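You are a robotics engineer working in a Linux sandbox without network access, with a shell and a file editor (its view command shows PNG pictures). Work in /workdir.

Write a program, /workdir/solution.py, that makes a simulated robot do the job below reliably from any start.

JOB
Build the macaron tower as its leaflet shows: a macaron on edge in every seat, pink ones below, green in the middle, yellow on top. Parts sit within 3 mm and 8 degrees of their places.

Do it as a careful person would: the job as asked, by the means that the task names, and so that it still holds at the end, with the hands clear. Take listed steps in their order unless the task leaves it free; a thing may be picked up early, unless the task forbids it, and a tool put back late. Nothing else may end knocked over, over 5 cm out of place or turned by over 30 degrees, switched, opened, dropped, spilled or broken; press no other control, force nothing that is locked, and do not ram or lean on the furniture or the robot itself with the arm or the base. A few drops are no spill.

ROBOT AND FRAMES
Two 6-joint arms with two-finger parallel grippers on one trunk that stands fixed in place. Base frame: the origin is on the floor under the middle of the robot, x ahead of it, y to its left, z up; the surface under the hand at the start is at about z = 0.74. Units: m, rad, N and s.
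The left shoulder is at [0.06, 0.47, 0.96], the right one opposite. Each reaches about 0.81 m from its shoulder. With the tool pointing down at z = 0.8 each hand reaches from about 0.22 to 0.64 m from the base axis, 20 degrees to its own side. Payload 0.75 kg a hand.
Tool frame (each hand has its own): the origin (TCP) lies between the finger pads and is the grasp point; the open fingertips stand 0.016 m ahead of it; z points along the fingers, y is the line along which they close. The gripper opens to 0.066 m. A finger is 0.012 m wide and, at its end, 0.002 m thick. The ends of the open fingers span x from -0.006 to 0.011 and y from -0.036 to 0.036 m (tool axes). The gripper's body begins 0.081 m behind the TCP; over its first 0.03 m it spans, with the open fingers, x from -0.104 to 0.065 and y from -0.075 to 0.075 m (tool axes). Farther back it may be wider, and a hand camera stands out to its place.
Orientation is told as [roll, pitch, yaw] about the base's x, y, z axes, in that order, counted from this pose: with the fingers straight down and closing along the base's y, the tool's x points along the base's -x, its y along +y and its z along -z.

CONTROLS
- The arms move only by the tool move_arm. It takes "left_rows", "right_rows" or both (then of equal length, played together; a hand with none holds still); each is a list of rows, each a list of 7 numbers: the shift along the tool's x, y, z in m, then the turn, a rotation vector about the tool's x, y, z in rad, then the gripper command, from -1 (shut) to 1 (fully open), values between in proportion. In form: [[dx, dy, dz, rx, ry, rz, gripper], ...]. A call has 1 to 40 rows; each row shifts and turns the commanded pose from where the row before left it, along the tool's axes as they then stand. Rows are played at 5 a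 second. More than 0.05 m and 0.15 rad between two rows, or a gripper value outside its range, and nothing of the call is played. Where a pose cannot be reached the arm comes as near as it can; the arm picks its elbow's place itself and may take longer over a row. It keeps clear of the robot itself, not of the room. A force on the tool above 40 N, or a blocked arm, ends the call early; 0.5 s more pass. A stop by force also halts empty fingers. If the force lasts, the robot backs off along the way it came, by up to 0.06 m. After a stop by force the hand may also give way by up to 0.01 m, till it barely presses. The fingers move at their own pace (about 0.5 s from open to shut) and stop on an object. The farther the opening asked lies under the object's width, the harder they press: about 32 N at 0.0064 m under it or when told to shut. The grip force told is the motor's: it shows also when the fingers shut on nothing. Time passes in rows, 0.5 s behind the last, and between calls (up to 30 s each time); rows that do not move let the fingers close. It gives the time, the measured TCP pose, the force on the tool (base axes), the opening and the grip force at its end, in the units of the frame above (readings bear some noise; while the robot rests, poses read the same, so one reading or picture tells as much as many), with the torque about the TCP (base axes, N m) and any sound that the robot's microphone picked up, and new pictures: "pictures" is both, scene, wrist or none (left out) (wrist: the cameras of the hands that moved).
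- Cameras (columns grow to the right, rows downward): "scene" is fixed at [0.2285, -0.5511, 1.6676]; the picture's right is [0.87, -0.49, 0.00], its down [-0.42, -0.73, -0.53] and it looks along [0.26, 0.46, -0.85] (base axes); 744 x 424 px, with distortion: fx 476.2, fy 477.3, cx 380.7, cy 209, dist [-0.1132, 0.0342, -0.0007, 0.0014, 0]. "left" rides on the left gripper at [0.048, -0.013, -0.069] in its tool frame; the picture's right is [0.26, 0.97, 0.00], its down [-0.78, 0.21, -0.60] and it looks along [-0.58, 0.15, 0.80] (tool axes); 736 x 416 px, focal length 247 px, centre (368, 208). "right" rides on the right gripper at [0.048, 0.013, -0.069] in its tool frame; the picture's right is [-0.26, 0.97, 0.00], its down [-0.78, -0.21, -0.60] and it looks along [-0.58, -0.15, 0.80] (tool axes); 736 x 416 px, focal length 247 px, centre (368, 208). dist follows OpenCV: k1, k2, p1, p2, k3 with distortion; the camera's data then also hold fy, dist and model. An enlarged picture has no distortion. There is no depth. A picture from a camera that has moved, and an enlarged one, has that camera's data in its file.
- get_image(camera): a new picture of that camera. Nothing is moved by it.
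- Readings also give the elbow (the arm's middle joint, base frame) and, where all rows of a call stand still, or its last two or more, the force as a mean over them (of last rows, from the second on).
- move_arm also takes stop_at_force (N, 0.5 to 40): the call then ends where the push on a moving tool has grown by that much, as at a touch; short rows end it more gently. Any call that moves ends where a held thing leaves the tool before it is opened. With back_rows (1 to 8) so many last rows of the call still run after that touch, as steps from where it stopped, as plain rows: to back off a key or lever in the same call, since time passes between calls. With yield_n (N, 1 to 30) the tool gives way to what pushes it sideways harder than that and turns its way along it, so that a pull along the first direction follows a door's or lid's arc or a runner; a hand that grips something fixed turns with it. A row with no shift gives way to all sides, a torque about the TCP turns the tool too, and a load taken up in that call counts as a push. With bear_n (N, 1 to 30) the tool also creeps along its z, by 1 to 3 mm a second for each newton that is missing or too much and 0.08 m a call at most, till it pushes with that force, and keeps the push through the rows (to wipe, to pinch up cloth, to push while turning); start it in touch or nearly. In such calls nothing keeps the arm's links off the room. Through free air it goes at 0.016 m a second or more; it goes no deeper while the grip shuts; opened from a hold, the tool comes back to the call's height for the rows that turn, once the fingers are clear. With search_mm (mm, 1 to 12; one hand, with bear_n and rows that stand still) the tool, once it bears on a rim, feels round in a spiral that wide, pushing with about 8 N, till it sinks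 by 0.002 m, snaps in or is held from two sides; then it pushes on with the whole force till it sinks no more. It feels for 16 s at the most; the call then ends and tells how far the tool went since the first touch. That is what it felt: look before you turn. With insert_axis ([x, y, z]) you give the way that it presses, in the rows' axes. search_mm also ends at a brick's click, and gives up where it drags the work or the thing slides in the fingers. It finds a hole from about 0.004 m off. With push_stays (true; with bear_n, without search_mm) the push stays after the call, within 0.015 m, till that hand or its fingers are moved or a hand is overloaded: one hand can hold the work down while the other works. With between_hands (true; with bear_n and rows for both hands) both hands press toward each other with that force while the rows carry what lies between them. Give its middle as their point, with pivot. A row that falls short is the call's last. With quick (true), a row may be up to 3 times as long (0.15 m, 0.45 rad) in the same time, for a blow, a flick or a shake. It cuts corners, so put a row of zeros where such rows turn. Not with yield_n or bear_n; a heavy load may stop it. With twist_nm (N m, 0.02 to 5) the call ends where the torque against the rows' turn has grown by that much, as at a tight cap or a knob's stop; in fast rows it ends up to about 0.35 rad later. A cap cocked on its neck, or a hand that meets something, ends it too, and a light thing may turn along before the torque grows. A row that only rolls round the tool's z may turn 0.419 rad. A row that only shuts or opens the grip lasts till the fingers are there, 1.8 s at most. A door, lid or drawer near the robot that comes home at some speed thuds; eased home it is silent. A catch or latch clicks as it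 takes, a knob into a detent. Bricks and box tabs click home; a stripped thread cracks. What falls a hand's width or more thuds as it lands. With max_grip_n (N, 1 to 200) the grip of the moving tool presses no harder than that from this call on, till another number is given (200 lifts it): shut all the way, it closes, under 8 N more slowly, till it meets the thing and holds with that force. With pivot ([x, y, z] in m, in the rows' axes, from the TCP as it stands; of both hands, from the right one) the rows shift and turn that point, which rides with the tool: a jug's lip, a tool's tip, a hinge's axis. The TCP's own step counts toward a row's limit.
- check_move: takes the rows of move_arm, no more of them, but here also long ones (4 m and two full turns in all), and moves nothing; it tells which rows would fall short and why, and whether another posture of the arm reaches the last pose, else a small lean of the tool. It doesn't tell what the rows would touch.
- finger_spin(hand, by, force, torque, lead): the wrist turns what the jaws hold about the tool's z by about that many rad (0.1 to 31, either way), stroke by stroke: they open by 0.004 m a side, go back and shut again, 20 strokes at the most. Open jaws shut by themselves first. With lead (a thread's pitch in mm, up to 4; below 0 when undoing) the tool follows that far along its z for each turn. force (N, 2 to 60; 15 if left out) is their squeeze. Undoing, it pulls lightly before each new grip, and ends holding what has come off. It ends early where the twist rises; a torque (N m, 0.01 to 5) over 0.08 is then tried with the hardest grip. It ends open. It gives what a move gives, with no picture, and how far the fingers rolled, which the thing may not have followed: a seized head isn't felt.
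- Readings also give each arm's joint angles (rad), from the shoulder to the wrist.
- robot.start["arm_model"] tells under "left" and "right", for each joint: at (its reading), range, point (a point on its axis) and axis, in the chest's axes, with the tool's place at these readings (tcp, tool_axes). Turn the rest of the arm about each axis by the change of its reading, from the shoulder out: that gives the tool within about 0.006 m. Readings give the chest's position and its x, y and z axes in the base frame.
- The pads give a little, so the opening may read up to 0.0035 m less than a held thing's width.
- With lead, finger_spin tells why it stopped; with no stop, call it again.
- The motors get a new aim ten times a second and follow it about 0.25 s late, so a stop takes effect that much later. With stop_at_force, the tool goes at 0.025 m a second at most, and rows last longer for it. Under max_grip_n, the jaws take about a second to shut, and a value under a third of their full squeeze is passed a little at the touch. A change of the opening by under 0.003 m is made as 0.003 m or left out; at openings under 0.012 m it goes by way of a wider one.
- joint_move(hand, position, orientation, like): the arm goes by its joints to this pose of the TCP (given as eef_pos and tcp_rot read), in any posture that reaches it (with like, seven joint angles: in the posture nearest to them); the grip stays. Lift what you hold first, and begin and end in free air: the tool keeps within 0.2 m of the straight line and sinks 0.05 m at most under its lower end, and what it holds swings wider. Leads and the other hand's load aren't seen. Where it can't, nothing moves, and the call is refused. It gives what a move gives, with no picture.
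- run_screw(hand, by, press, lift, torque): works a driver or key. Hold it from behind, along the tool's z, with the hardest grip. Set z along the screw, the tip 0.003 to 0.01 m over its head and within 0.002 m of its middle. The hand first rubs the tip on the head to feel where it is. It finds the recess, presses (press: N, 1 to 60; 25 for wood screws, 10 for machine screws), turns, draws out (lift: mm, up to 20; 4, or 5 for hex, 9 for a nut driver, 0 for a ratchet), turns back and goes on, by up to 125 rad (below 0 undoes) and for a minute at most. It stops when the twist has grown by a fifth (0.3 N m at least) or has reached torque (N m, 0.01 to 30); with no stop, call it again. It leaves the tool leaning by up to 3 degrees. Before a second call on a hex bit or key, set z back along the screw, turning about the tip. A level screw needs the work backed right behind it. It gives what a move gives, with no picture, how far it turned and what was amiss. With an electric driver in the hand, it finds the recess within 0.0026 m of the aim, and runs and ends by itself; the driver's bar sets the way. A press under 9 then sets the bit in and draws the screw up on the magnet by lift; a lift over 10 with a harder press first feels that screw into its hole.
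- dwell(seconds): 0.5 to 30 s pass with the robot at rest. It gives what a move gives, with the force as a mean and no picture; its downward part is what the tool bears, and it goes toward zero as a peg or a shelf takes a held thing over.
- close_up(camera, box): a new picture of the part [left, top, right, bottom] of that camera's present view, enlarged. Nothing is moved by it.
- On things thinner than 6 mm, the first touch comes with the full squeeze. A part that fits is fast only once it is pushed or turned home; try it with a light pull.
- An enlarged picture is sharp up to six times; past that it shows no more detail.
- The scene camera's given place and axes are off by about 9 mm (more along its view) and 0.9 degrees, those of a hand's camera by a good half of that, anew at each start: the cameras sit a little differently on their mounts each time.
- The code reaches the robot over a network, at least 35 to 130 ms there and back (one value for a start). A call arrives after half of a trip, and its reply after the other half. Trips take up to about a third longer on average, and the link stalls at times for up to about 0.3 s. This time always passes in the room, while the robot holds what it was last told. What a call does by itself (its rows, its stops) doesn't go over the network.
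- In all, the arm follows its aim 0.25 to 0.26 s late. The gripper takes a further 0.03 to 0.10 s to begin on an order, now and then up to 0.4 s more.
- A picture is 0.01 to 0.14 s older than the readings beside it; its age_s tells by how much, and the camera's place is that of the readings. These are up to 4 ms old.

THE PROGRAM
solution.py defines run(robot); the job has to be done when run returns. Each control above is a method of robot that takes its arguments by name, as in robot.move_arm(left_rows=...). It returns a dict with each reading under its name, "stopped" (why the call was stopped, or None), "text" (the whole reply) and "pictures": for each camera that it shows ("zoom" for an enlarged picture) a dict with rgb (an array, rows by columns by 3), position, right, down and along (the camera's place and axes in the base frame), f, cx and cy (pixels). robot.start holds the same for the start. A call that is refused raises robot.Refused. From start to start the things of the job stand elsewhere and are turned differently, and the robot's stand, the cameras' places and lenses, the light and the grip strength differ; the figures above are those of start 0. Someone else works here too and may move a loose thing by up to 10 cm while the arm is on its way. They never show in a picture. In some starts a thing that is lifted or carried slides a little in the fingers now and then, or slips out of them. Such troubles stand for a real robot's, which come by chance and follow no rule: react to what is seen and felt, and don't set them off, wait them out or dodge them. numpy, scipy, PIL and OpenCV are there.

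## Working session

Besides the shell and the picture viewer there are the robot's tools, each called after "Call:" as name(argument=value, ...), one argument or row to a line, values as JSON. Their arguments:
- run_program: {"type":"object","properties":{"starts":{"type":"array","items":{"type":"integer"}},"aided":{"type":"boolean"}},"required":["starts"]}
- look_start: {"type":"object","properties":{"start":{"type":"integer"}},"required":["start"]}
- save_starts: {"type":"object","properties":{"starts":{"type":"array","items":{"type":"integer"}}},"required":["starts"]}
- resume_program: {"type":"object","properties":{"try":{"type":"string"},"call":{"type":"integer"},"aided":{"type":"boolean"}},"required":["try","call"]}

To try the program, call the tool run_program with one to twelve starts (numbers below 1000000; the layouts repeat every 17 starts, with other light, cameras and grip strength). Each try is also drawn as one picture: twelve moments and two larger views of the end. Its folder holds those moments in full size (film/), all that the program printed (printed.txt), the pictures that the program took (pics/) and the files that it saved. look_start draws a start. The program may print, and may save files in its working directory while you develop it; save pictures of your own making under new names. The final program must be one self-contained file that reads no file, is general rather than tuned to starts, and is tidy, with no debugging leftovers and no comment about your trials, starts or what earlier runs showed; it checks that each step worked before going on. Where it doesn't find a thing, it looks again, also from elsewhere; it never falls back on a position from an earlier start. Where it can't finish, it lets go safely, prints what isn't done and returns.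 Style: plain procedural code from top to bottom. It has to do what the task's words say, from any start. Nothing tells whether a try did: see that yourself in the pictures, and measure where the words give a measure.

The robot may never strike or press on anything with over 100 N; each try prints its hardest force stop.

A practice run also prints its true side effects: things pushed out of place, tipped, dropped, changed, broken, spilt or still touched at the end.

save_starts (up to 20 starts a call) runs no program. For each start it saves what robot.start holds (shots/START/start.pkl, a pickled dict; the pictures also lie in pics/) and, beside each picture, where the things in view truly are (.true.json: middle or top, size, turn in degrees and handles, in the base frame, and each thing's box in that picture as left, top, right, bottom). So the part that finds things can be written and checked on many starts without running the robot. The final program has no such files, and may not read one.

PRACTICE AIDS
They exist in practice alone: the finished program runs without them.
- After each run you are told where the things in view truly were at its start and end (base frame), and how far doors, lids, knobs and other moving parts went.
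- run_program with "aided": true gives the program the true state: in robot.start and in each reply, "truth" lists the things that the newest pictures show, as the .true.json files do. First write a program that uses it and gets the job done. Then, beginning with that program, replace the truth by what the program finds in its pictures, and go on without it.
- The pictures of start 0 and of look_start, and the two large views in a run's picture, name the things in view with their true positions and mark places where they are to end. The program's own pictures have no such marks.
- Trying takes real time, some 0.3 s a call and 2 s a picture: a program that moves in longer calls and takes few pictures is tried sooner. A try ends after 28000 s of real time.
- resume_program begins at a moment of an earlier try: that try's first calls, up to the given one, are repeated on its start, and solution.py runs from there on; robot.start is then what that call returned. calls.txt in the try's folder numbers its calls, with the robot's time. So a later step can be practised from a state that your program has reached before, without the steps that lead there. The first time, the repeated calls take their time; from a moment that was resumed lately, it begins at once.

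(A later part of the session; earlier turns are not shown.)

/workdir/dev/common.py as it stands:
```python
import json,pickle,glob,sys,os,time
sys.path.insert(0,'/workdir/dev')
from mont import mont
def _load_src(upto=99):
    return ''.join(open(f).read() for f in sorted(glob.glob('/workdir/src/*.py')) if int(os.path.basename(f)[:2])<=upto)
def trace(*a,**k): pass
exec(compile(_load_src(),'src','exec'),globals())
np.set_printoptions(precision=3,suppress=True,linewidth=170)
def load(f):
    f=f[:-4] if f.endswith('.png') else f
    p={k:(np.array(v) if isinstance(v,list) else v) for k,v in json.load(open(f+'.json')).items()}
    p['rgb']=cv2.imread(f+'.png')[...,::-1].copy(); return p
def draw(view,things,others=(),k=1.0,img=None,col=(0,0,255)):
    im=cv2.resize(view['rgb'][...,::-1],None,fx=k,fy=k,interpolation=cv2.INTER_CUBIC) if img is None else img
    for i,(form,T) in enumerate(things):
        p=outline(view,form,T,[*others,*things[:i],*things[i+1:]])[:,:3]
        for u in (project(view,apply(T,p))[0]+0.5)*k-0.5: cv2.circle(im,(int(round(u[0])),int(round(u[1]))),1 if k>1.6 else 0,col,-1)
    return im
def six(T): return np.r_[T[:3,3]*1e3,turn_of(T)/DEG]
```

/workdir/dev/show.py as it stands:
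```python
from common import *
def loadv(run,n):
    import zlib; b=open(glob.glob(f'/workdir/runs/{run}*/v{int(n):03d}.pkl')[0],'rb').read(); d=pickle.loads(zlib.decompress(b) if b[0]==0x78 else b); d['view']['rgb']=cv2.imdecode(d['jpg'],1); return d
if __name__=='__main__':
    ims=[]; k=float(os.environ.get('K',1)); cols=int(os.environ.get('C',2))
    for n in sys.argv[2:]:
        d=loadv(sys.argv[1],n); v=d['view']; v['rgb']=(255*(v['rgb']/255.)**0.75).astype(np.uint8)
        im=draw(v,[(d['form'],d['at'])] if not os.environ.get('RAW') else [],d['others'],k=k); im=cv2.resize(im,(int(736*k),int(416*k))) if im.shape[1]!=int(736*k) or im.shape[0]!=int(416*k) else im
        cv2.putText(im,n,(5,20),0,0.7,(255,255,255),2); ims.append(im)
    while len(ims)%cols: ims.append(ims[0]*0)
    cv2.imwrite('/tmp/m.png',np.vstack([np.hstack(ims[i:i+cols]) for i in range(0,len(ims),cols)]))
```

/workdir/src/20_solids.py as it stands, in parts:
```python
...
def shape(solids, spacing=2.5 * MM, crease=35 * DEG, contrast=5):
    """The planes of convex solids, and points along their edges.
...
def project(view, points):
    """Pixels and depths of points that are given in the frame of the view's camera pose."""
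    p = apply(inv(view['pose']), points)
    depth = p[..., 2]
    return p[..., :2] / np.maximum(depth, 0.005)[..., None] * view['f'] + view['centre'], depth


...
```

```bash
cd /workdir
tail -n 32 runs/022_start5/log.txt | cut -c1-200; echo; tail -n 32 runs/022_start6/log.txt | cut -c1-200; echo; tail -n 30 runs/022_start7/log.txt | cut -c1-200
```

```text
 311  567s look middle tier [1.4 0.3 -1.2 | 0.4 -0.1 0.3] 0.7603 v095
 311  567s miss [7.3 1.3 -7.0 | 0.2 0.6 -0.0] 
 314  572s lined [0.3 -0.4 0.8 | -0.0 0.1 -0.3] 
 316  575s end [0.7 1.3 -0.4 | -0.4 0.0 0.3] 
 317  577s grip 0.0281 
 322  584s look base [9.3 7.0 13.6 | -2.0 -2.6 0.6] 0.5624 v096
 323      MOVED middle tier [0.759, 0.363, 0.813] -46.0 -> [0.324, 0.009, 0.884] -57.0 4
 324  596s look base [-0.2 0.2 0.2 | 0.1 -0.1 0.0] 0.5112 v097
 324  596s watch [-6.6 12.8 3.8 | -3.7 0.2 4.0] 0.6774 v098
 324  596s miss [-6.8 13.1 25.3 | -3.9 0.7 4.3] 
 325      MOVED middle tier [0.324, 0.009, 0.883] -57.0 -> [0.34, 0.007, 0.854] -61.0 1
 328  609s lined [-0.2 0.6 -0.8 | -0.0 0.0 0.2] 
 329  609s look base [-0.2 -0.1 -0.0 | 0.0 0.2 0.1] 0.5166 v099
 329  609s watch [1.3 -0.2 -1.3 | 0.4 -0.4 0.2] 0.6824 v100
 329  609s miss [1.7 0.8 -0.6 | 0.4 -0.5 0.1] 
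 333  621s lined [0.2 -0.1 -0.1 | 0.1 0.1 0.0] 
 336  623s look base [117.7 -5.7 0.2 | 0.2 1.9 6.3] 0.8748 v101
 336  623s watch [1.5 -28.2 -4.6 | -0.2 -2.0 -6.6] 0.7017 v102
 336  623s off [-119.5 19.5 0.9 | -0.1 -2.1 -7.3] 
 338  630s look base [14.8 -5.6 9.2 | -0.7 3.0 4.9] 0.905 v103
 338  630s watch [1.7 -20.9 -16.0 | 0.9 -2.8 -4.9] 0.6845 v104
 338  630s miss [-136.5 35.8 -14.3 | 0.7 -4.2 -11.7] 
 339      MOVED middle tier [0.339, 0.006, 0.864] -62.0 -> [0.433, 0.108, 0.878] -50.0 6
 342  641s lined [0.9 0.6 -0.0 | 0.1 -0.2 0.0] 
 343  641s look base [-134.3 45.7 -6.4 | 1.5 1.5 -18.9] 0.3564 v105
 343  641s TIER FAILED 0.0279 [434.9 119.6 889.6 | 13.8 138.1 -11.6] 
   TRUE tower base [0.339, 0.006, 0.78] 58.0 0
   TRUE middle tier [0.431, 0.109, 0.875] -51.0 6
   TRUE top tier [0.661, -0.202, 0.779] 88.0 0
   TRUE macarons 13 ['?? [0.468, -0.181, 0.768] 175.0 tilt 90', '?? [0.489, 0.349, 0.768] 176.0 tilt 90', '?? [0.532, 0.294, 0.768] 90.0 tilt 90', '?? [0.578, 0.291, 0.768] 90.0 tilt 90', 'b 0.7/80', 
Not done: the middle tier, the green macarons, the top tier, the yellow macarons
real 1082 s, cpu 162 s

 197  398s seated base 4 [0.3 -1.2 0.2 | -3.0 0.0 2.3] 0.6413 v056
 197  398s ===== pink right 1 8 
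 198  404s way 0.2704 
 201  408s look rack [0.3 -3.2 1.1 | -0.9 0.5 -1.3] 0.7425 v057
 201  408s miss [-0.9 -1.9 -80.1 | -0.8 -0.4 -1.6] 
 203  411s look rack [0.2 -0.6 0.1 | -0.4 -0.2 -0.1] 0.6746 v058
 203  411s miss [-0.0 1.2 -6.2 | -0.4 0.0 -0.1] 
 206  416s lined [-0.2 -0.7 0.1 | 0.0 -0.1 -0.0] 
 208  418s end [1.0 0.8 0.1 | -0.1 0.1 0.3] 
 209  420s grip 0.0224 
 211  423s way 0.4008 
 213  427s look base [2.7 5.8 1.2 | 1.0 1.9 1.5] 0.7067 v059
 213  427s held [2.2 -0.6 0.5 | -3.8 0.0 -1.5] [ 0.002 -0.001  0.017] 0.6498 v060
 213  427s miss [3.5 4.2 -74.9 | 5.8 0.6 3.0] 
 215  430s look base [-0.6 1.2 -1.1 | -0.1 -0.2 -0.1] 0.6972 v061
 215  430s held [-0.2 0.1 0.2 | 0.4 -0.0 0.1] [ 0.002 -0.     0.017] 0.6662 v062
 215  430s miss [6.1 -4.1 -4.7 | -0.4 0.5 -0.3] 
 219  437s lined [0.6 1.2 2.7 | -0.2 0.3 0.0] 
 220  437s look base [0.1 -0.3 -0.1 | -0.3 -0.2 -0.0] 0.6931 v063
 220  437s held [0.2 -0.1 -0.3 | -0.3 0.0 -0.2] [ 0.002 -0.001  0.017] 0.6448 v064
 220  437s miss [2.5 -0.0 3.2 | -0.2 0.3 0.2] 
 224  443s lined [0.9 0.4 -0.6 | -0.4 0.3 -0.1] 
 226  446s end [-1.2 -0.8 -2.7 | 0.1 -0.5 0.0] 
 230  450s look base [0.3 0.2 0.1 | 0.1 -0.1 0.1] 0.6648 v065
 230  450s seated base 8 [2.2 -1.6 3.8 | -0.8 -0.0 0.2] 0.6994 v066
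 230  450s BADLY SEATED 
   TRUE tower base [0.349, 0.003, 0.78] 113.0 0
   TRUE middle tier [0.775, 0.236, 0.774] -98.0 0
   TRUE top tier [0.684, -0.322, 0.779] 69.0 0
   TRUE macarons 14 ['?? [0.426, -0.239, 0.768] 155.0 tilt 90', '?? [0.43, -0.352, 0.768] 155.0 tilt 90', '?? [0.45, -0.304, 0.768] 155.0 tilt 90', '?? [0.454, 0.238, 0.768] 90.0 tilt 90', '?? [0.469,
Not done: the pink macarons, the middle tier, the green macarons, the top tier, the yellow macarons
real 842 s, cpu 119 s

 247  476s end [0.9 -0.1 -2.2 | 0.0 0.0 -0.3] 
 251  480s look base [-0.0 0.2 -0.4 | -0.0 -0.1 0.1] 0.5877 v080
 251  480s seated base 7 [-0.1 0.6 1.7 | -3.0 0.0 0.9] 0.6823 v081
 251  480s ===== pink right 1 3 
 252  486s way 0.2824 
 255  491s look rack [-4.3 -3.3 -1.0 | 0.1 1.1 -5.7] 0.7652 v082
 255  491s miss [2.8 -2.3 -81.5 | 0.1 -0.2 -5.3] 
 257  493s look rack [-0.2 -1.3 0.8 | -0.8 0.1 -0.5] 0.693 v083
 257  493s miss [-3.8 1.5 -4.2 | -0.9 -0.3 -0.8] 
 260  498s lined [-0.3 0.1 0.0 | 0.1 -0.2 0.2] 
 262  501s end [-0.7 -0.3 -0.1 | 0.3 0.1 0.2] 
 263  504s grip 0.0225 
 265  506s way 0.3798 
 267  510s look base [-16.8 5.0 -4.0 | 3.0 1.4 4.5] 0.7427 v084
 267  510s held [0.9 -0.4 0.6 | -3.2 0.0 -1.9] [ 0.003 -0.     0.017] 0.6205 v085
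 267  510s miss [11.3 1.1 -73.5 | 0.7 -1.5 6.2] 
 269  513s look base [0.8 -2.6 1.4 | -0.6 -0.5 -0.3] 0.6956 v086
 269  513s held [-0.0 -0.0 0.0 | -0.2 0.0 0.3] [ 0.003 -0.     0.017] 0.6094 v087
 269  513s miss [1.2 1.6 -5.5 | 1.0 0.4 -0.3] 
 272  518s lined [-0.5 -0.7 -0.1 | 0.0 0.0 -0.2] 
 274  521s end [-0.1 0.1 -0.4 | -0.0 0.1 0.0] 
 278  524s look base [-0.2 -0.1 -0.8 | 0.6 0.3 -0.1] 0.6648 v088
 278  524s seated base 3 [0.5 -0.8 5.4 | -0.2 0.0 0.7] 0.7007 v089
 278  524s BADLY SEATED 
   TRUE tower base [0.346, -0.106, 0.78] 172.0 0
   TRUE middle tier [0.699, 0.169, 0.774] -66.0 0
   TRUE top tier [0.68, -0.373, 0.779] 78.0 0
   TRUE macarons 13 ['?? [0.394, -0.294, 0.768] 180.0 tilt 90', '?? [0.439, -0.29, 0.768] 180.0 tilt 90', '?? [0.447, -0.394, 0.768] 180.0 tilt 90', '?? [0.461, 0.176, 0.768] 168.0 tilt 90', '?? [0.49
Not done: the pink macarons, the middle tier, the green macarons, the top tier, the yellow macarons
real 923 s, cpu 136 s
```

```bash
cd /workdir && python3 dev/stats.py 022 | cut -c1-330
```

```text
== 022_start10
 scores: rack 0.62:v170 0.63:v171 | base 0.57:v099 0.57:v095 | mid 0.61:v158 0.61:v165 | top 0.44:v200 0.44:v198 | watch 0.72:v096 | held 0.43:v199 0.54:v201 | seated 0.33:v216 0.73:v073 | scene 0.70:v003
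 end xy 3.4@666 2.8@255 2.8@349 | end z 3.1@41 2.8@463 2.5@585 | held shift 4.8@354 4.4@633 4.0@260 | held turn 7.1@354 5.3@68 4.0@633 | seated 5.4@467 4.7@670 2.9@440 turn 6.3@670 3.1@219
 way [(2.856, '609'), (2.066, '305'), (1.284, '639'), (0.7408, '574')] | key [' base [0.698 0.335 0.333] v014', ' middle tier [0.803 0.403] v091'] | calib ['0.7454', '0.7254'] | ===== 18
== 022_start11
 scores: rack 0.58:v187 0.61:v194 | base 0.61:v110 0.62:v114 | mid 0.60:v175 0.62:v182 | top 0.64:v199 0.64:v201 | watch 0.73:v111 | held 0.62:v087 0.63:v200 | seated 0.68:v193 0.72:v163 | scene 0.63:v003
 end xy 2.9@151 2.4@399 2.3@243 | end z 4.0@151 3.5@399 3.5@275 | held shift 8.8@136 6.6@630 3.9@699 | held turn 2.9@297 2.8@136 2.4@699 | seated 3.5@545 3.2@519 3.2@572 turn 4.7@711 2.9@279
 way [(0.864, '349'), (0.684, '628'), (0.5372, '575'), (0.533, '659')] | key [' base [0.373 0.698 0.351] v015', ' middle tier [0.489 0.801] v102'] | calib ['0.7634', '0.7423'] | ===== 19
== 022_start12
 scores: rack 0.66:v143 0.66:v203 | base 0.59:v102 0.60:v108 | mid 0.62:v171 0.63:v180 | top 0.69:v195 0.70:v186 | watch 0.73:v107 | held 0.58:v198 0.65:v035 | seated 0.68:v200 0.73:v057 | scene 0.55:v003
 end xy 3.9@369 1.9@162 1.9@295 | end z 5.0@46 3.7@652 2.9@310 | held shift 6.3@374 3.6@605 2.5@645 | held turn 5.8@265 4.7@129 4.1@374 | seated 5.3@391 3.5@622 2.9@247 turn 3.4@247 3.0@416
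 way [(0.5341, '676'), (0.5257, '603'), (0.5242, '642'), (0.4652, '501')] | key [' base [0.408 0.755 0.315] v015', ' middle tier [0.746 0.403] v098'] | calib ['0.7621', '0.7698'] | ===== 18
== 022_start13
 scores: rack 0.57:v198 0.58:v181 | base 0.59:v109 0.60:v105 | mid 0.60:v174 0.61:v176 | top 0.70:v184 0.71:v199 | watch 0.76:v177 | held 0.60:v193 0.65:v163 | seated 0.69:v195 0.73:v148 | scene 0.34:v003
 end xy 2.1@618 1.9@564 1.8@237 | end z 2.8@499 2.8@409 2.7@46 | held shift 7.9@623 4.7@569 4.1@168 | held turn 3.4@623 2.5@506 2.2@242 | seated 3.4@579 2.3@635 2.3@516 turn 2.2@516 2.2@384
 way [(0.691, '621'), (0.6158, '519'), (0.5176, '592'), (0.5171, '567')] | key [' base [0.725 0.32  0.338] v017', ' middle tier [0.473 0.763] v097', ' middle tier [0.739 0.335] v101'] | calib ['0.7324', '0.7797'] | ===== 18
== 022_start14
 scores: rack 0.61:v169 0.64:v128 | base 0.56:v099 0.56:v101 | mid 0.60:v166 0.60:v162 | top 0.70:v178 0.70:v172 | watch 0.74:v100 | held 0.63:v183 0.64:v181 | seated 0.69:v185 0.70:v061 | scene 0.64:v001Traceback (most recent call last):
  File "/workdir/dev/stats.py", line 13, in <module>
    print(' end xy',big(' end ',lambda p:n(p[:2])),'| end z',big(' end ',lambda p:abs(p[2])),'| held shift',big(' held ',lambda p:n(p[:3])),'| held turn',big(' held ',lambda p:n(p[3:])),'| seated',big(' seated ',lambda p:n(p[:3])),'turn',big(' seated ',lambda p:n(p[3:]),2))
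                                                                                                            ~~~^^^^^^^^^^^^^^^^^^^^^^^^^^^^
  File "/workdir/dev/stats.py", line 10, in big
    v=sorted(((f(P(l)),l.split()[0]) for l in L if key in l),reverse=True); return ' '.join('%.1f@%s'%x for x in v[:n])
  File "/workdir/dev/stats.py", line 10, in <genexpr>
    v=sorted(((f(P(l)),l.split()[0]) for l in L if key in l),reverse=True); return ' '.join('%.1f@%s'%x for x in v[:n])
                 ~^^^
  File "/workdir/dev/stats.py", line 4, in P
    m=re.search(r'\[([-\d. ]+)\|([-\d. ]+)\]',l); return np.array((m[1]+m[2]).split(),float)
                                                                   ~^^^
TypeError: 'NoneType' object is not subscriptable
```

```bash
cd /workdir && sed -i "s/for l in L if key in l),reverse=True)/for l in L if key in l and '|' in l),reverse=True)/" dev/stats.py && python3 dev/stats.py 022_start14 022_start15 022_start4 022_start5 022_start6 022_start7 022_start8 022_start9 | cut -c1-300; K=1.3 python3 dev/show.py 022_start5 96 99 101 102; cp /tmp/m.png /tmp/m1.png;  cat runs/022_start6/log.txt | grep "TRUE mac"; cat runs/022_start7/log.txt | grep "TRUE mac"
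```

```text
== 022_start14
 scores: rack 0.61:v169 0.64:v128 | base 0.56:v099 0.56:v101 | mid 0.60:v166 0.60:v162 | top 0.70:v178 0.70:v172 | watch 0.74:v100 | held 0.63:v183 0.64:v181 | seated 0.69:v185 0.70:v061 | scene 0.64:v001
 end xy 2.3@421 2.1@345 1.9@577 | end z 3.6@70 2.9@217 2.7@577 | held shift 5.0@136 4.1@87 4.0@438 | held turn 2.2@362 2.1@159 2.0@136 | seated 3.4@546 3.2@196 2.9@447 turn 2.5@196 2.2@74
 way [(1.44, '595'), (1.098, '459'), (1.093, '561'), (0.6131, '411')] | key [' base [0.743 0.311 0.326] v013', ' middle tier [0.748 0.477] v089'] | calib ['0.7759', '0.7982'] | ===== 18
== 022_start15
 scores: rack 0.63:v137 0.63:v053 | base 0.62:v114 0.62:v116 | mid 0.65:v124 0.67:v126 | top  | watch 0.77:v117 | held 0.61:v131 0.63:v039 | seated 0.67:v061 0.68:v135 | scene 0.67:v003
 end xy 5.8@51 2.9@126 2.2@192 | end z 6.0@51 4.8@339 3.7@252 | held shift 3.0@131 2.8@106 2.7@179 | held turn 5.7@181 3.7@78 3.3@396 | seated 2.5@140 1.6@407 1.3@93 turn 2.9@93 2.2@433
 way [(0.4154, '177'), (0.4094, '421'), (0.4014, '242'), (0.4013, '129')] | key [' base [0.41  0.73  0.362] v017', ' middle tier [0.382 0.736] v098'] | calib ['0.7542', '0.8586'] | ===== 12
== 022_start4
 scores: rack 0.60:v053 0.61:v182 | base 0.58:v107 0.58:v109 | mid 0.54:v179 0.54:v171 | top 0.61:v185 0.64:v187 | watch 0.68:v174 | held 0.60:v186 0.60:v130 | seated 0.67:v059 0.68:v122 | scene 0.65:v003
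 end xy 4.3@236 3.3@665 2.7@348 | end z 6.1@665 4.4@605 4.3@171 | held shift 8.5@223 4.6@75 4.0@73 | held turn 3.6@133 3.6@158 3.1@75 | seated 5.5@175 4.8@609 4.8@203 turn 2.6@468 2.6@240
 way [(1.017, '655'), (0.9637, '332'), (0.8143, '597'), (0.4855, '621')] | key [' base [0.691 0.3   0.308] v015', ' middle tier [0.693 0.454] v098'] | calib ['0.7181', '0.7856'] | ===== 18
== 022_start5
 scores: rack 0.64:v060 0.65:v085 | base 0.36:v105 0.51:v097 | mid 0.74:v092 0.76:v095 | top  | watch 0.68:v098 | held 0.63:v062 0.63:v073 | seated 0.72:v091 0.72:v075 | scene 0.66:v003
 end xy 2.3@65 1.7@181 1.5@316 | end z 3.4@41 2.9@106 2.0@181 | held shift 3.2@266 1.8@126 1.8@95 | held turn 4.8@266 3.0@211 2.5@268 | seated 2.5@195 1.9@250 1.5@301 turn 2.9@222 2.8@195
 way [(0.8756, '306'), (0.4049, '209'), (0.3867, '93'), (0.3837, '152')] | key [' base [0.361 0.337 0.721] v014', ' middle tier [0.467 0.756] v093'] | calib ['0.7442', '0.6763'] | ===== 9
== 022_start6
 scores: rack 0.57:v041 0.57:v050 | base 0.60:v055 0.61:v051 | mid  | top  | watch  | held 0.63:v043 0.63:v052 | seated 0.64:v056 0.69:v031 | scene 0.68:v003
 end xy 3.2@68 2.4@105 1.7@193 | end z 8.0@68 2.7@226 2.5@180 | held shift 6.4@73 2.8@153 2.3@213 | held turn 4.1@213 2.8@153 2.5@185 | seated 4.7@230 4.1@109 1.9@137 turn 3.8@197 3.5@109
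 way [(0.4348, '26'), (0.4039, '183'), (0.4008, '211'), (0.3931, '151')] | key [' base [0.758 0.313 0.308] v015'] | calib ['0.6962', '0.8098'] | ===== 6
== 022_start7
 scores: rack 0.54:v073 0.58:v065 | base 0.50:v018 0.57:v070 | mid  | top  | watch  | held 0.55:v052 0.57:v045 | seated 0.68:v063 0.68:v081 | scene 0.62:v003
 end xy 5.2@159 2.8@68 2.6@40 | end z 9.7@68 7.3@159 3.6@95 | held shift 8.6@73 4.4@234 4.1@148 | held turn 4.4@146 4.1@77 3.7@267 | seated 5.5@278 3.7@163 2.0@99 turn 4.0@219 3.1@251
 way [(2.317, '114'), (1.209, '144'), (0.8057, '232'), (0.6179, '207')] | key [' base [0.338 0.683 0.347] v014'] | calib ['0.7022', '0.7336'] | ===== 6
== 022_start8
 scores: rack 0.64:v184 0.65:v061 | base 0.57:v099 0.57:v115 | mid 0.63:v177 0.63:v175 | top 0.63:v197 0.63:v195 | watch 0.70:v108 | held 0.64:v071 0.65:v075 | seated 0.73:v148 0.74:v067 | scene 0.59:v003
 end xy 5.0@74 3.0@184 2.8@172 | end z 7.8@74 6.8@467 6.7@495 | held shift 10.4@79 8.9@300 8.1@459 | held turn 4.9@275 4.3@640 3.7@512 | seated 4.6@499 4.4@287 3.7@523 turn 3.2@312 3.0@259
 way [(0.6149, '317'), (0.5362, '606'), (0.5328, '638'), (0.5306, '578')] | key [' base [0.38  0.742 0.378] v015', ' middle tier [0.448 0.751] v095'] | calib ['0.8514', '0.7783'] | ===== 18
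== 022_start9
 scores: rack 0.55:v138 0.57:v056 | base 0.53:v104 0.53:v102 | mid 0.72:v123 0.72:v115 | top  | watch 0.67:v103 | held 0.66:v094 0.68:v058 | seated 0.67:v076 0.70:v096 | scene 0.65:v001
 end xy 3.1@316 2.8@418 2.2@378 | end z 2.7@378 2.3@391 2.3@285 | held shift 6.8@177 4.3@272 4.3@205 | held turn 2.2@272 2.0@410 1.6@92 | seated 2.4@395 1.6@289 1.4@320 turn 3.7@256 3.3@220
 way [(0.7834, '325'), (0.5971, '232'), (0.5326, '459'), (0.5085, '25')] | key [' base [0.364 0.745 0.334] v013', ' middle tier [0.746 0.424] v098'] | calib ['0.707', '0.7278'] | ===== 13
   TRUE macarons 14 ['?? [0.426, -0.239, 0.768] 155.0 tilt 90', '?? [0.43, -0.352, 0.768] 155.0 tilt 90', '?? [0.45, -0.304, 0.768] 155.0 tilt 90', '?? [0.454, 0.238, 0.768] 90.0 tilt 90', '?? [0.469, -0.256, 0.768] 155.0 tilt 90', '?? [0.473, -0.369, 0.768] 155.0 tilt 90', '?? [0.5, 0.186, 0.768] 90.0 tilt 90', '?? [0.546, 0.186, 0.768] 90.0 tilt 90', 'b 0.7/80', 'b 0.7/80', 'b 0.7/80', 'b 0.8/80', 'b 1.4/80', 'b 1.4/80']
   TRUE macarons 13 ['?? [0.394, -0.294, 0.768] 180.0 tilt 90', '?? [0.439, -0.29, 0.768] 180.0 tilt 90', '?? [0.447, -0.394, 0.768] 180.0 tilt 90', '?? [0.461, 0.176, 0.768] 168.0 tilt 90', '?? [0.493, -0.391, 0.768] 180.0 tilt 90', '?? [0.506, 0.123, 0.768] -1.0 tilt 90', '?? [0.552, 0.122, 0.768] 179.0 tilt 90', 'b 0.8/80', 'b 0.8/80', 'b 1.0/80', 'b 1.0/80', 'b 1.2/80', 'b 1.4/80']
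```

View /tmp/m1.png

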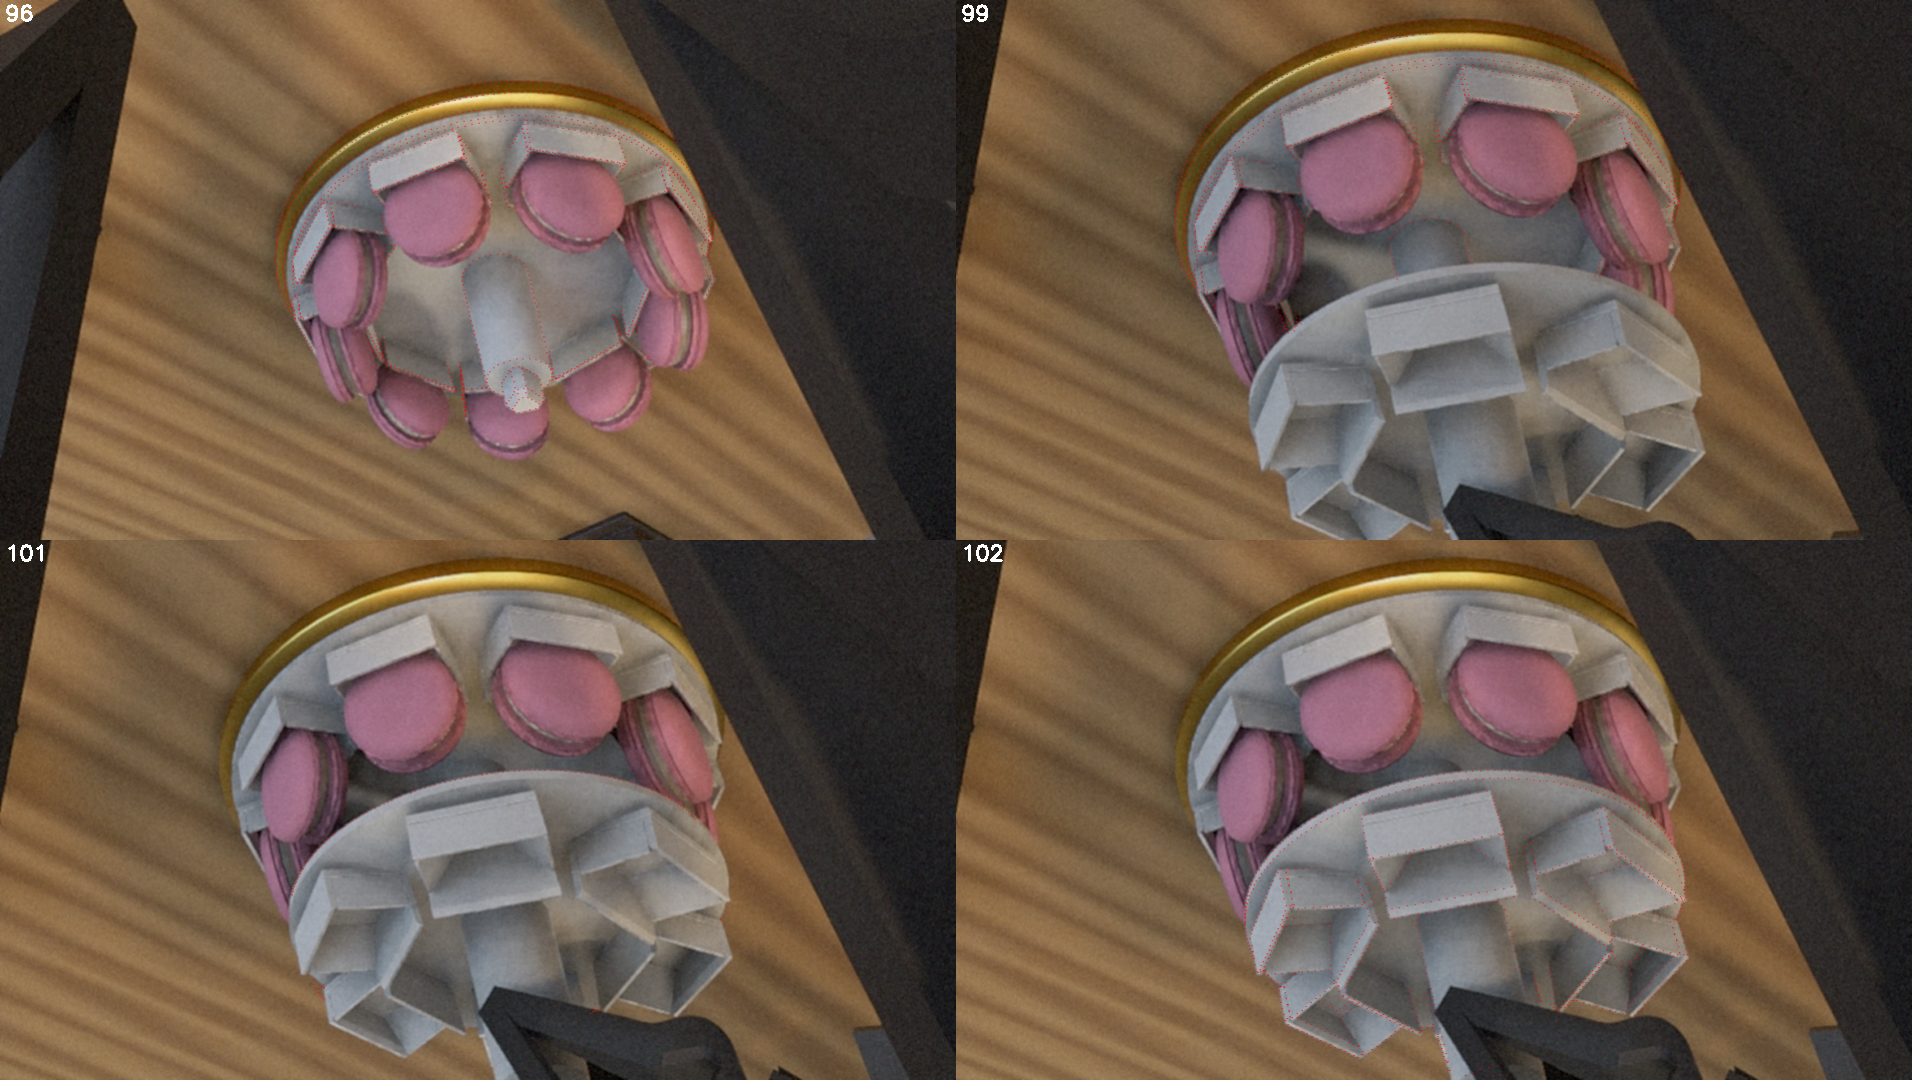

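```bash
cd /workdir && grep -n -A45 "=====" runs/022_start8/log.txt | sed -n 1,28p | cut -c1-170; echo; awk '$1>=452 && $1<=500' runs/022_start8/log.txt | cut -c1-150; echo; awk '$1>=590' runs/022_start10/log.txt | cut -c1-170
```

```text
32:  52  161s ===== pink left 0 1 
33-  53  170s way 0.2734 
34-  56  175s look rack [-2.0 -5.1 0.2 | -0.2 0.2 -0.1] 0.8222 v016
35-  56  175s miss [-1.2 5.3 -81.1 | -0.3 -0.1 -0.2] 
36-  58  178s look rack [-0.2 -1.1 -0.5 | -0.2 -0.1 -0.3] 0.7309 v017
37-  58  178s miss [-4.0 -0.9 -2.8 | -0.4 0.2 -0.5] 
38-  62  184s lined [1.6 0.5 3.2 | -0.2 0.4 0.2] 
39-  63  184s look rack [0.0 -0.3 -0.0 | -0.4 0.1 -0.1] 0.7181 v018
40-  63  184s miss [1.5 0.2 4.0 | -0.7 0.2 0.1] 
41-  67  191s lined [1.0 0.8 3.3 | -0.2 0.4 -0.2] 
42-  68  191s look rack [-0.1 -0.1 0.2 | -0.0 0.1 -0.1] 0.7413 v019
43-  68  191s miss [0.9 0.9 3.6 | -0.3 0.3 -0.2] 
44-  72  197s lined [-0.7 1.2 0.7 | 0.1 -0.0 0.1] 
45-  74  200s end [-4.3 -2.5 -7.8 | 0.7 -1.0 0.1] 
46-  75  202s grip 0.0227 
47-  77  205s way 0.3746 
48-  79  208s look base [11.8 5.3 0.5 | -0.3 -2.0 1.8] 0.762 v020
49-  79  208s held [-4.3 0.2 -9.5 | -0.2 -0.0 -0.8] [0.008 0.    0.027] 0.7492 v021
50-  79  208s miss [9.5 0.1 -67.2 | 1.1 1.5 3.3] 
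51-  81  210s look base [-0.5 -0.7 -0.0 | -0.2 0.1 -0.1] 0.7902 v022
52-  81  210s held [0.0 -0.0 -0.0 | -0.1 0.0 0.0] [0.008 0.    0.027] 0.7512 v023
53-  81  210s miss [-1.1 1.4 -4.3 | -0.4 0.2 -0.4] 
54-  85  217s lined [-0.5 -1.0 -0.6 | 0.2 0.1 -0.1] 
55-  87  220s end [-0.1 0.0 -1.0 | 0.2 0.1 -0.1] 
56-  91  224s look base [0.0 -0.1 -0.1 | 0.1 0.0 0.1] 0.7572 v024
57-  91  224s seated base 1 [0.1 -0.9 0.1 | -1.7 -0.0 -0.5] 0.8029 v025
58:  91  224s ===== pink left 2 0 
59-  91  224s way 0.2755 

 452  817s lined [0.6 0.2 0.5 | -0.2 0.0 0.2] 
 454  819s end [0.7 0.2 -0.1 | 0.2 0.2 -0.2] 
 455  821s grip 0.0227 
 457  824s way 0.3908 
 459  829s look middle tier [-0.6 -4.5 -1.2 | -1.6 2.0 2.1] 0.7175 v143
 459  829s held [1.5 0.1 -8.0 | 1.5 -0.0 1.3] [0.002 0.    0.025] 0.6632 v144
 459  829s miss [-3.3 7.4 -64.1 | -1.3 2.6 1.4] 
 461  832s look middle tier [-0.2 0.0 -0.5 | 0.2 0.1 -0.5] 0.7321 v145
 461  832s held [0.1 -0.0 -0.1 | 0.0 0.0 0.2] [0.002 0.    0.026] 0.6684 v146
 461  832s miss [2.1 -1.3 0.3 | -1.0 0.6 -0.5] 
 465  839s lined [0.4 -0.5 1.0 | -0.0 0.1 0.0] 
 467  842s end [-0.3 -1.0 -6.8 | 0.4 -0.2 -0.0] 
 471  846s look middle tier [-0.4 0.5 0.6 | 0.0 0.0 0.1] 0.7015 v147
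 471  846s seated middle tier 5 [0.2 -0.9 -1.3 | 2.3 0.0 0.8] 0.7274 v148
 471  846s ===== green right 4 1 
 471  846s way 0.276 
 474  853s look rack [-7.4 0.8 0.5 | 0.6 1.8 -1.5] 0.8005 v149
 474  853s miss [-4.2 -0.2 -143.0 | 0.5 -2.3 -2.1] 
 476  856s look rack [-0.8 -0.0 -0.0 | -0.7 0.4 -0.6] 0.7238 v150
 476  856s miss [1.3 -0.2 -10.8 | -0.7 -0.5 -0.5] 
 477  858s lined [0.4 -0.2 0.7 | 0.0 -0.3 0.2] 
 479  861s end [-0.2 -0.7 -0.4 | 0.0 -0.1 -0.0] 
 480  863s grip 0.0227 
 482  866s way 0.4054 
 484  870s look middle tier [3.5 -3.3 -2.1 | -0.4 0.1 2.4] 0.6915 v151
 484  870s held [0.1 -0.2 -0.1 | -2.5 -0.0 -1.0] [ 0.004 -0.     0.018] 0.7506 v152
 484  870s miss [1.4 -3.3 -77.1 | 2.7 0.2 2.9] 
 486  873s look middle tier [-0.5 0.4 -0.3 | 0.2 -0.2 -0.2] 0.6919 v153
 486  873s held [0.0 0.0 -0.1 | 0.1 0.0 -0.1] [ 0.004 -0.     0.018] 0.7429 v154
 486  873s miss [-0.8 -2.7 -1.8 | -0.3 0.5 0.8] 
 490  881s lined [1.5 0.6 4.0 | -0.3 0.3 -0.1] 
 491  881s look middle tier [-0.7 -0.7 0.4 | 0.2 -0.2 -0.4] 0.7272 v155
 491  881s held [0.0 0.0 0.1 | -0.0 0.0 0.0] [ 0.004 -0.     0.018] 0.7363 v156
 491  881s miss [2.6 -1.3 4.9 | -0.5 0.2 -0.5] 
 493  886s lined [0.8 0.1 -0.3 | -0.0 0.0 -0.2] 
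 495  888s end [-1.9 -0.7 -6.7 | 0.2 -0.8 -0.0] 
 499  892s look middle tier [-0.2 -0.3 0.4 | -0.2 0.1 0.2] 0.6937 v157
 499  892s seated middle tier 1 [1.9 -1.6 3.9 | -0.5 -0.0 0.1] 0.7685 v158
 499  892s ===== green right 7 0 
 499  892s way 0.2709 

 593 1086s look rack [16.3 -0.9 -0.8 | 0.2 -2.8 2.8] 0.8656 v186
 593 1086s miss [1.9 36.0 -199.0 | 3.1 -0.6 2.7] 
 595 1089s look rack [-1.3 2.9 -2.0 | -0.0 -0.2 -0.3] 0.7207 v187
 595 1089s miss [-2.7 8.5 -13.8 | -0.3 0.2 -0.2] 
 596 1091s lined [0.5 0.1 -0.5 | 0.2 0.2 0.2] 
 597 1091s look rack [-0.9 0.7 7.6 | -2.4 2.9 -0.4] 0.6278 v188
 597 1091s miss [-2.7 -0.8 2.8 | -2.8 2.6 0.2] 
 599 1094s lined [0.1 0.6 0.7 | -0.0 -0.2 -0.0] 
 600 1094s look rack [1.1 -0.8 -7.8 | 0.6 -2.6 0.4] 0.6319 v189
 600 1094s miss [1.0 5.6 -3.4 | 2.5 -0.8 0.2] 
 604 1101s lined [-0.5 0.6 -2.1 | -0.1 0.2 0.0] 
 606 1103s end [0.6 -0.1 -1.9 | -0.1 0.1 -0.1] 
 607 1105s grip 0.041 
 609 1108s way 2.856 
 611 1112s look top tier [7.7 -2.6 3.3 | 0.3 -2.4 -3.8] 0.7052 v190
 611 1112s held [0.0 1.7 1.3 | -2.5 0.0 -0.5] [ 0.002 -0.     0.013] 0.7444 v191
 611 1112s miss [-56.3 -3.7 -58.4 | -2.2 0.2 -3.6] 
 613 1115s look top tier [0.8 0.4 -1.8 | -1.3 -1.6 0.5] 0.6689 v192
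 613 1115s held [-0.0 0.2 -0.1 | 0.4 -0.0 0.6] [0.002 0.    0.013] 0.6919 v193
 613 1115s miss [-18.1 -0.4 12.0 | 0.5 -3.9 0.2] 
 614      MOVED top tier [0.348, 0.042, 0.904] -21.0 -> [0.346, 0.039, 0.905] -21.0 8
 616      MOVED top tier [0.347, 0.04, 0.904] -21.0 -> [0.345, 0.035, 0.905] -22.0 13
 617      MOVED top tier [0.345, 0.035, 0.905] -22.0 -> [0.348, 0.042, 0.904] -23.0 4
 617 1122s lined [-9.6 -2.6 12.2 | 0.6 -1.3 -0.0] 
 618 1122s look top tier [-0.4 -1.0 1.0 | -0.9 -1.0 -1.5] 0.7574 v194
 618 1122s held [0.1 -0.0 -1.2 | 0.9 0.0 -0.5] [ 0.002 -0.     0.014] 0.5691 v195
 618 1122s miss [-8.1 0.0 13.3 | 0.6 -3.5 -1.2] 
 622 1129s lined [-2.1 -1.1 7.0 | 0.3 -1.0 -0.3] 
 623 1129s look top tier [-1.1 0.3 0.0 | 2.4 3.1 1.1] 0.7641 v196
 623 1129s held [0.1 -0.3 0.3 | -0.2 0.0 -0.2] [ 0.002 -0.     0.014] 0.6613 v197
 623 1129s miss [-3.8 -0.3 10.6 | -0.0 2.8 1.2] 
 624      MOVED top tier [0.349, 0.043, 0.903] -21.0 -> [0.348, 0.04, 0.904] -20.0 7
 627      MOVED top tier [0.348, 0.042, 0.904] -21.0 -> [0.346, 0.037, 0.905] -21.0 12
 627 1137s lined [-16.7 -4.3 21.1 | 0.5 -1.9 -0.0] 
 628 1137s look top tier [-0.1 0.4 -5.1 | -2.8 -4.6 -0.9] 0.444 v198
 628 1137s held [-0.5 2.3 -1.1 | -1.7 0.0 2.8] [0.    0.    0.015] 0.4325 v199
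 628 1137s miss [-16.0 0.6 13.0 | 0.2 -5.5 -3.8] 
 629      MOVED top tier [0.346, 0.037, 0.905] -21.0 -> [0.349, 0.043, 0.903] -20.0 0
 632 1147s lined [-1.6 -1.1 6.5 | 0.0 -0.8 0.2] 
 633 1147s look top tier [-3.9 2.6 5.1 | 1.3 1.1 4.0] 0.4421 v200
 633 1147s held [0.3 -3.0 3.2 | 1.6 -0.0 -3.7] [ 0.003 -0.     0.012] 0.5448 v201
 633 1147s miss [6.1 -0.9 7.9 | 0.4 -0.7 7.8] 
 637 1160s lined [1.5 0.3 5.2 | 0.1 -0.3 -0.0] 
 639 1166s look top tier [22.2 -10.7 16.3 | -1.7 -8.5 -43.4] 0.6481 v202
 639 1166s way 1.284 
 641 1178s look top tier [-5.6 12.1 2.7 | -0.9 -2.7 0.6] 0.5515 v203
 641 1178s held [-0.1 0.7 -1.4 | 1.9 -0.0 1.3] [ 0.002 -0.     0.013] 0.6683 v204
 641 1178s miss [-5.9 23.5 -81.5 | 0.9 0.6 -0.1] 
 643 1182s look top tier [10.3 -10.7 -4.1 | 2.6 3.1 -3.2] 0.6137 v205
 643 1182s held [-0.1 0.2 0.4 | -1.7 0.0 -0.7] [ 0.002 -0.     0.013] 0.6977 v206
 643 1182s miss [20.9 4.6 -6.6 | 1.0 -0.7 -3.4] 
 645 1187s lined [-0.1 0.4 0.7 | -0.0 -0.2 0.2] 
 646 1187s look top tier [-0.2 -0.5 0.2 | 0.0 -0.2 9.7] 0.5651 v207
 646 1187s held [0.0 -0.2 -0.4 | 1.9 -0.0 0.4] [ 0.002 -0.     0.013] 0.7198 v208
 646 1187s miss [1.2 5.5 3.3 | -1.4 -5.2 8.9] 
 650 1195s lined [-1.7 -0.1 1.8 | -0.1 -0.1 -0.2] 
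 651 1195s look top tier [-0.5 0.2 -0.3 | -0.3 -0.0 -6.9] 0.5814 v209
 651 1195s held [0.1 0.1 -0.1 | -0.3 0.0 -0.0] [ 0.002 -0.     0.013] 0.7191 v210
 651 1195s miss [-1.9 -2.6 0.3 | 0.9 2.7 -6.6] 
 655 1203s lined [-0.2 0.1 -1.2 | -0.0 -0.1 0.1] 
 656 1203s look top tier [0.9 -0.0 0.0 | 0.2 0.1 3.8] 0.571 v211
 656 1203s held [-0.1 -0.1 0.2 | 0.3 -0.0 0.2] [ 0.002 -0.     0.013] 0.7187 v212
 656 1203s miss [2.1 1.3 -0.6 | -0.6 -1.9 3.5] 
 659 1209s lined [-0.7 0.0 -0.2 | -0.1 -0.0 -0.2] 
 660 1209s look top tier [-0.5 0.0 -0.0 | -0.2 -0.1 -0.4] 0.5703 v213
 660 1209s held [-0.0 0.0 -0.0 | -0.0 0.0 -0.0] [ 0.002 -0.     0.013] 0.7179 v214
 660 1209s miss [-0.3 -0.2 -0.8 | -0.1 0.4 -0.5] 
 664 1217s lined [-0.4 -0.3 1.8 | -0.1 0.3 0.3] 
 666 1220s end [0.6 3.3 -1.9 | -0.5 -0.1 -0.1] 
 670 1224s look top tier [0.6 -0.5 -0.6 | 0.2 0.6 -0.2] 0.5906 v215
 670 1224s seated top tier 1 [-2.6 1.2 3.7 | -3.8 -0.0 5.0] 0.3312 v216
 670 1224s BADLY SEATED 
   TRUE tower base [0.349, 0.043, 0.78] 98.0 0
   TRUE middle tier [0.349, 0.044, 0.842] 99.0 0
   TRUE top tier [0.349, 0.043, 0.903] -17.0 0
   TRUE macarons 13 ['b 0.9/80', 'b 0.9/80', 'b 1.0/80', 'b 1.0/80', 'b 1.4/80', 'b 1.4/80', 'b 1.6/80', 'b 1.8/80', 'b 1.8/80', 'm 1.1/80', 'm 1.1/80', 'm 1.4/80', 'm 1.
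Not done: the yellow macarons
real 1758 s, cpu 258 s
```

```bash
cd /workdir && cat > dev/crop.py <<'EOF'
"""crop.py run:n ...  -> /tmp/m.png, each view cropped round the fitted thing (env R half-size px, K zoom, C cols, RAW)"""
from show import *
R=int(os.environ.get('R',70)); k=float(os.environ.get('K',3)); cols=int(os.environ.get('C',4)); ims=[]
for a in sys.argv[1:]:
    run,n=a.split(':'); d=loadv(run,n); v=d['view']; v['rgb']=(255*(v['rgb']/255.)**0.75).astype(np.uint8)
    im=draw(v,[(d['form'],d['at'])] if not os.environ.get('RAW') else [],d['others'],k=k)
    c=(project(v,d['at'][:3,3])[0]*k).astype(int); r=int(R*k); im=cv2.copyMakeBorder(im,r,r,r,r,0)
    c=c.clip(0,np.array(im.shape[1::-1])-2*r); im=im[c[1]:c[1]+2*r,c[0]:c[0]+2*r].copy(); cv2.putText(im,a,(5,20),0,0.6,(255,255,255),2); ims.append(im)
while len(ims)%cols: ims.append(ims[0]*0)
cv2.imwrite('/tmp/m.png',np.vstack([np.hstack(ims[i:i+cols]) for i in range(0,len(ims),cols)]))
EOF
R=65 K=3.5 python3 dev/crop.py 022_start6:66 022_start7:89 022_start10:216 022_start10:199 022_start6:56 022_start4:59 022_start10:201 022_start11:193
```

```text
(no output)
```

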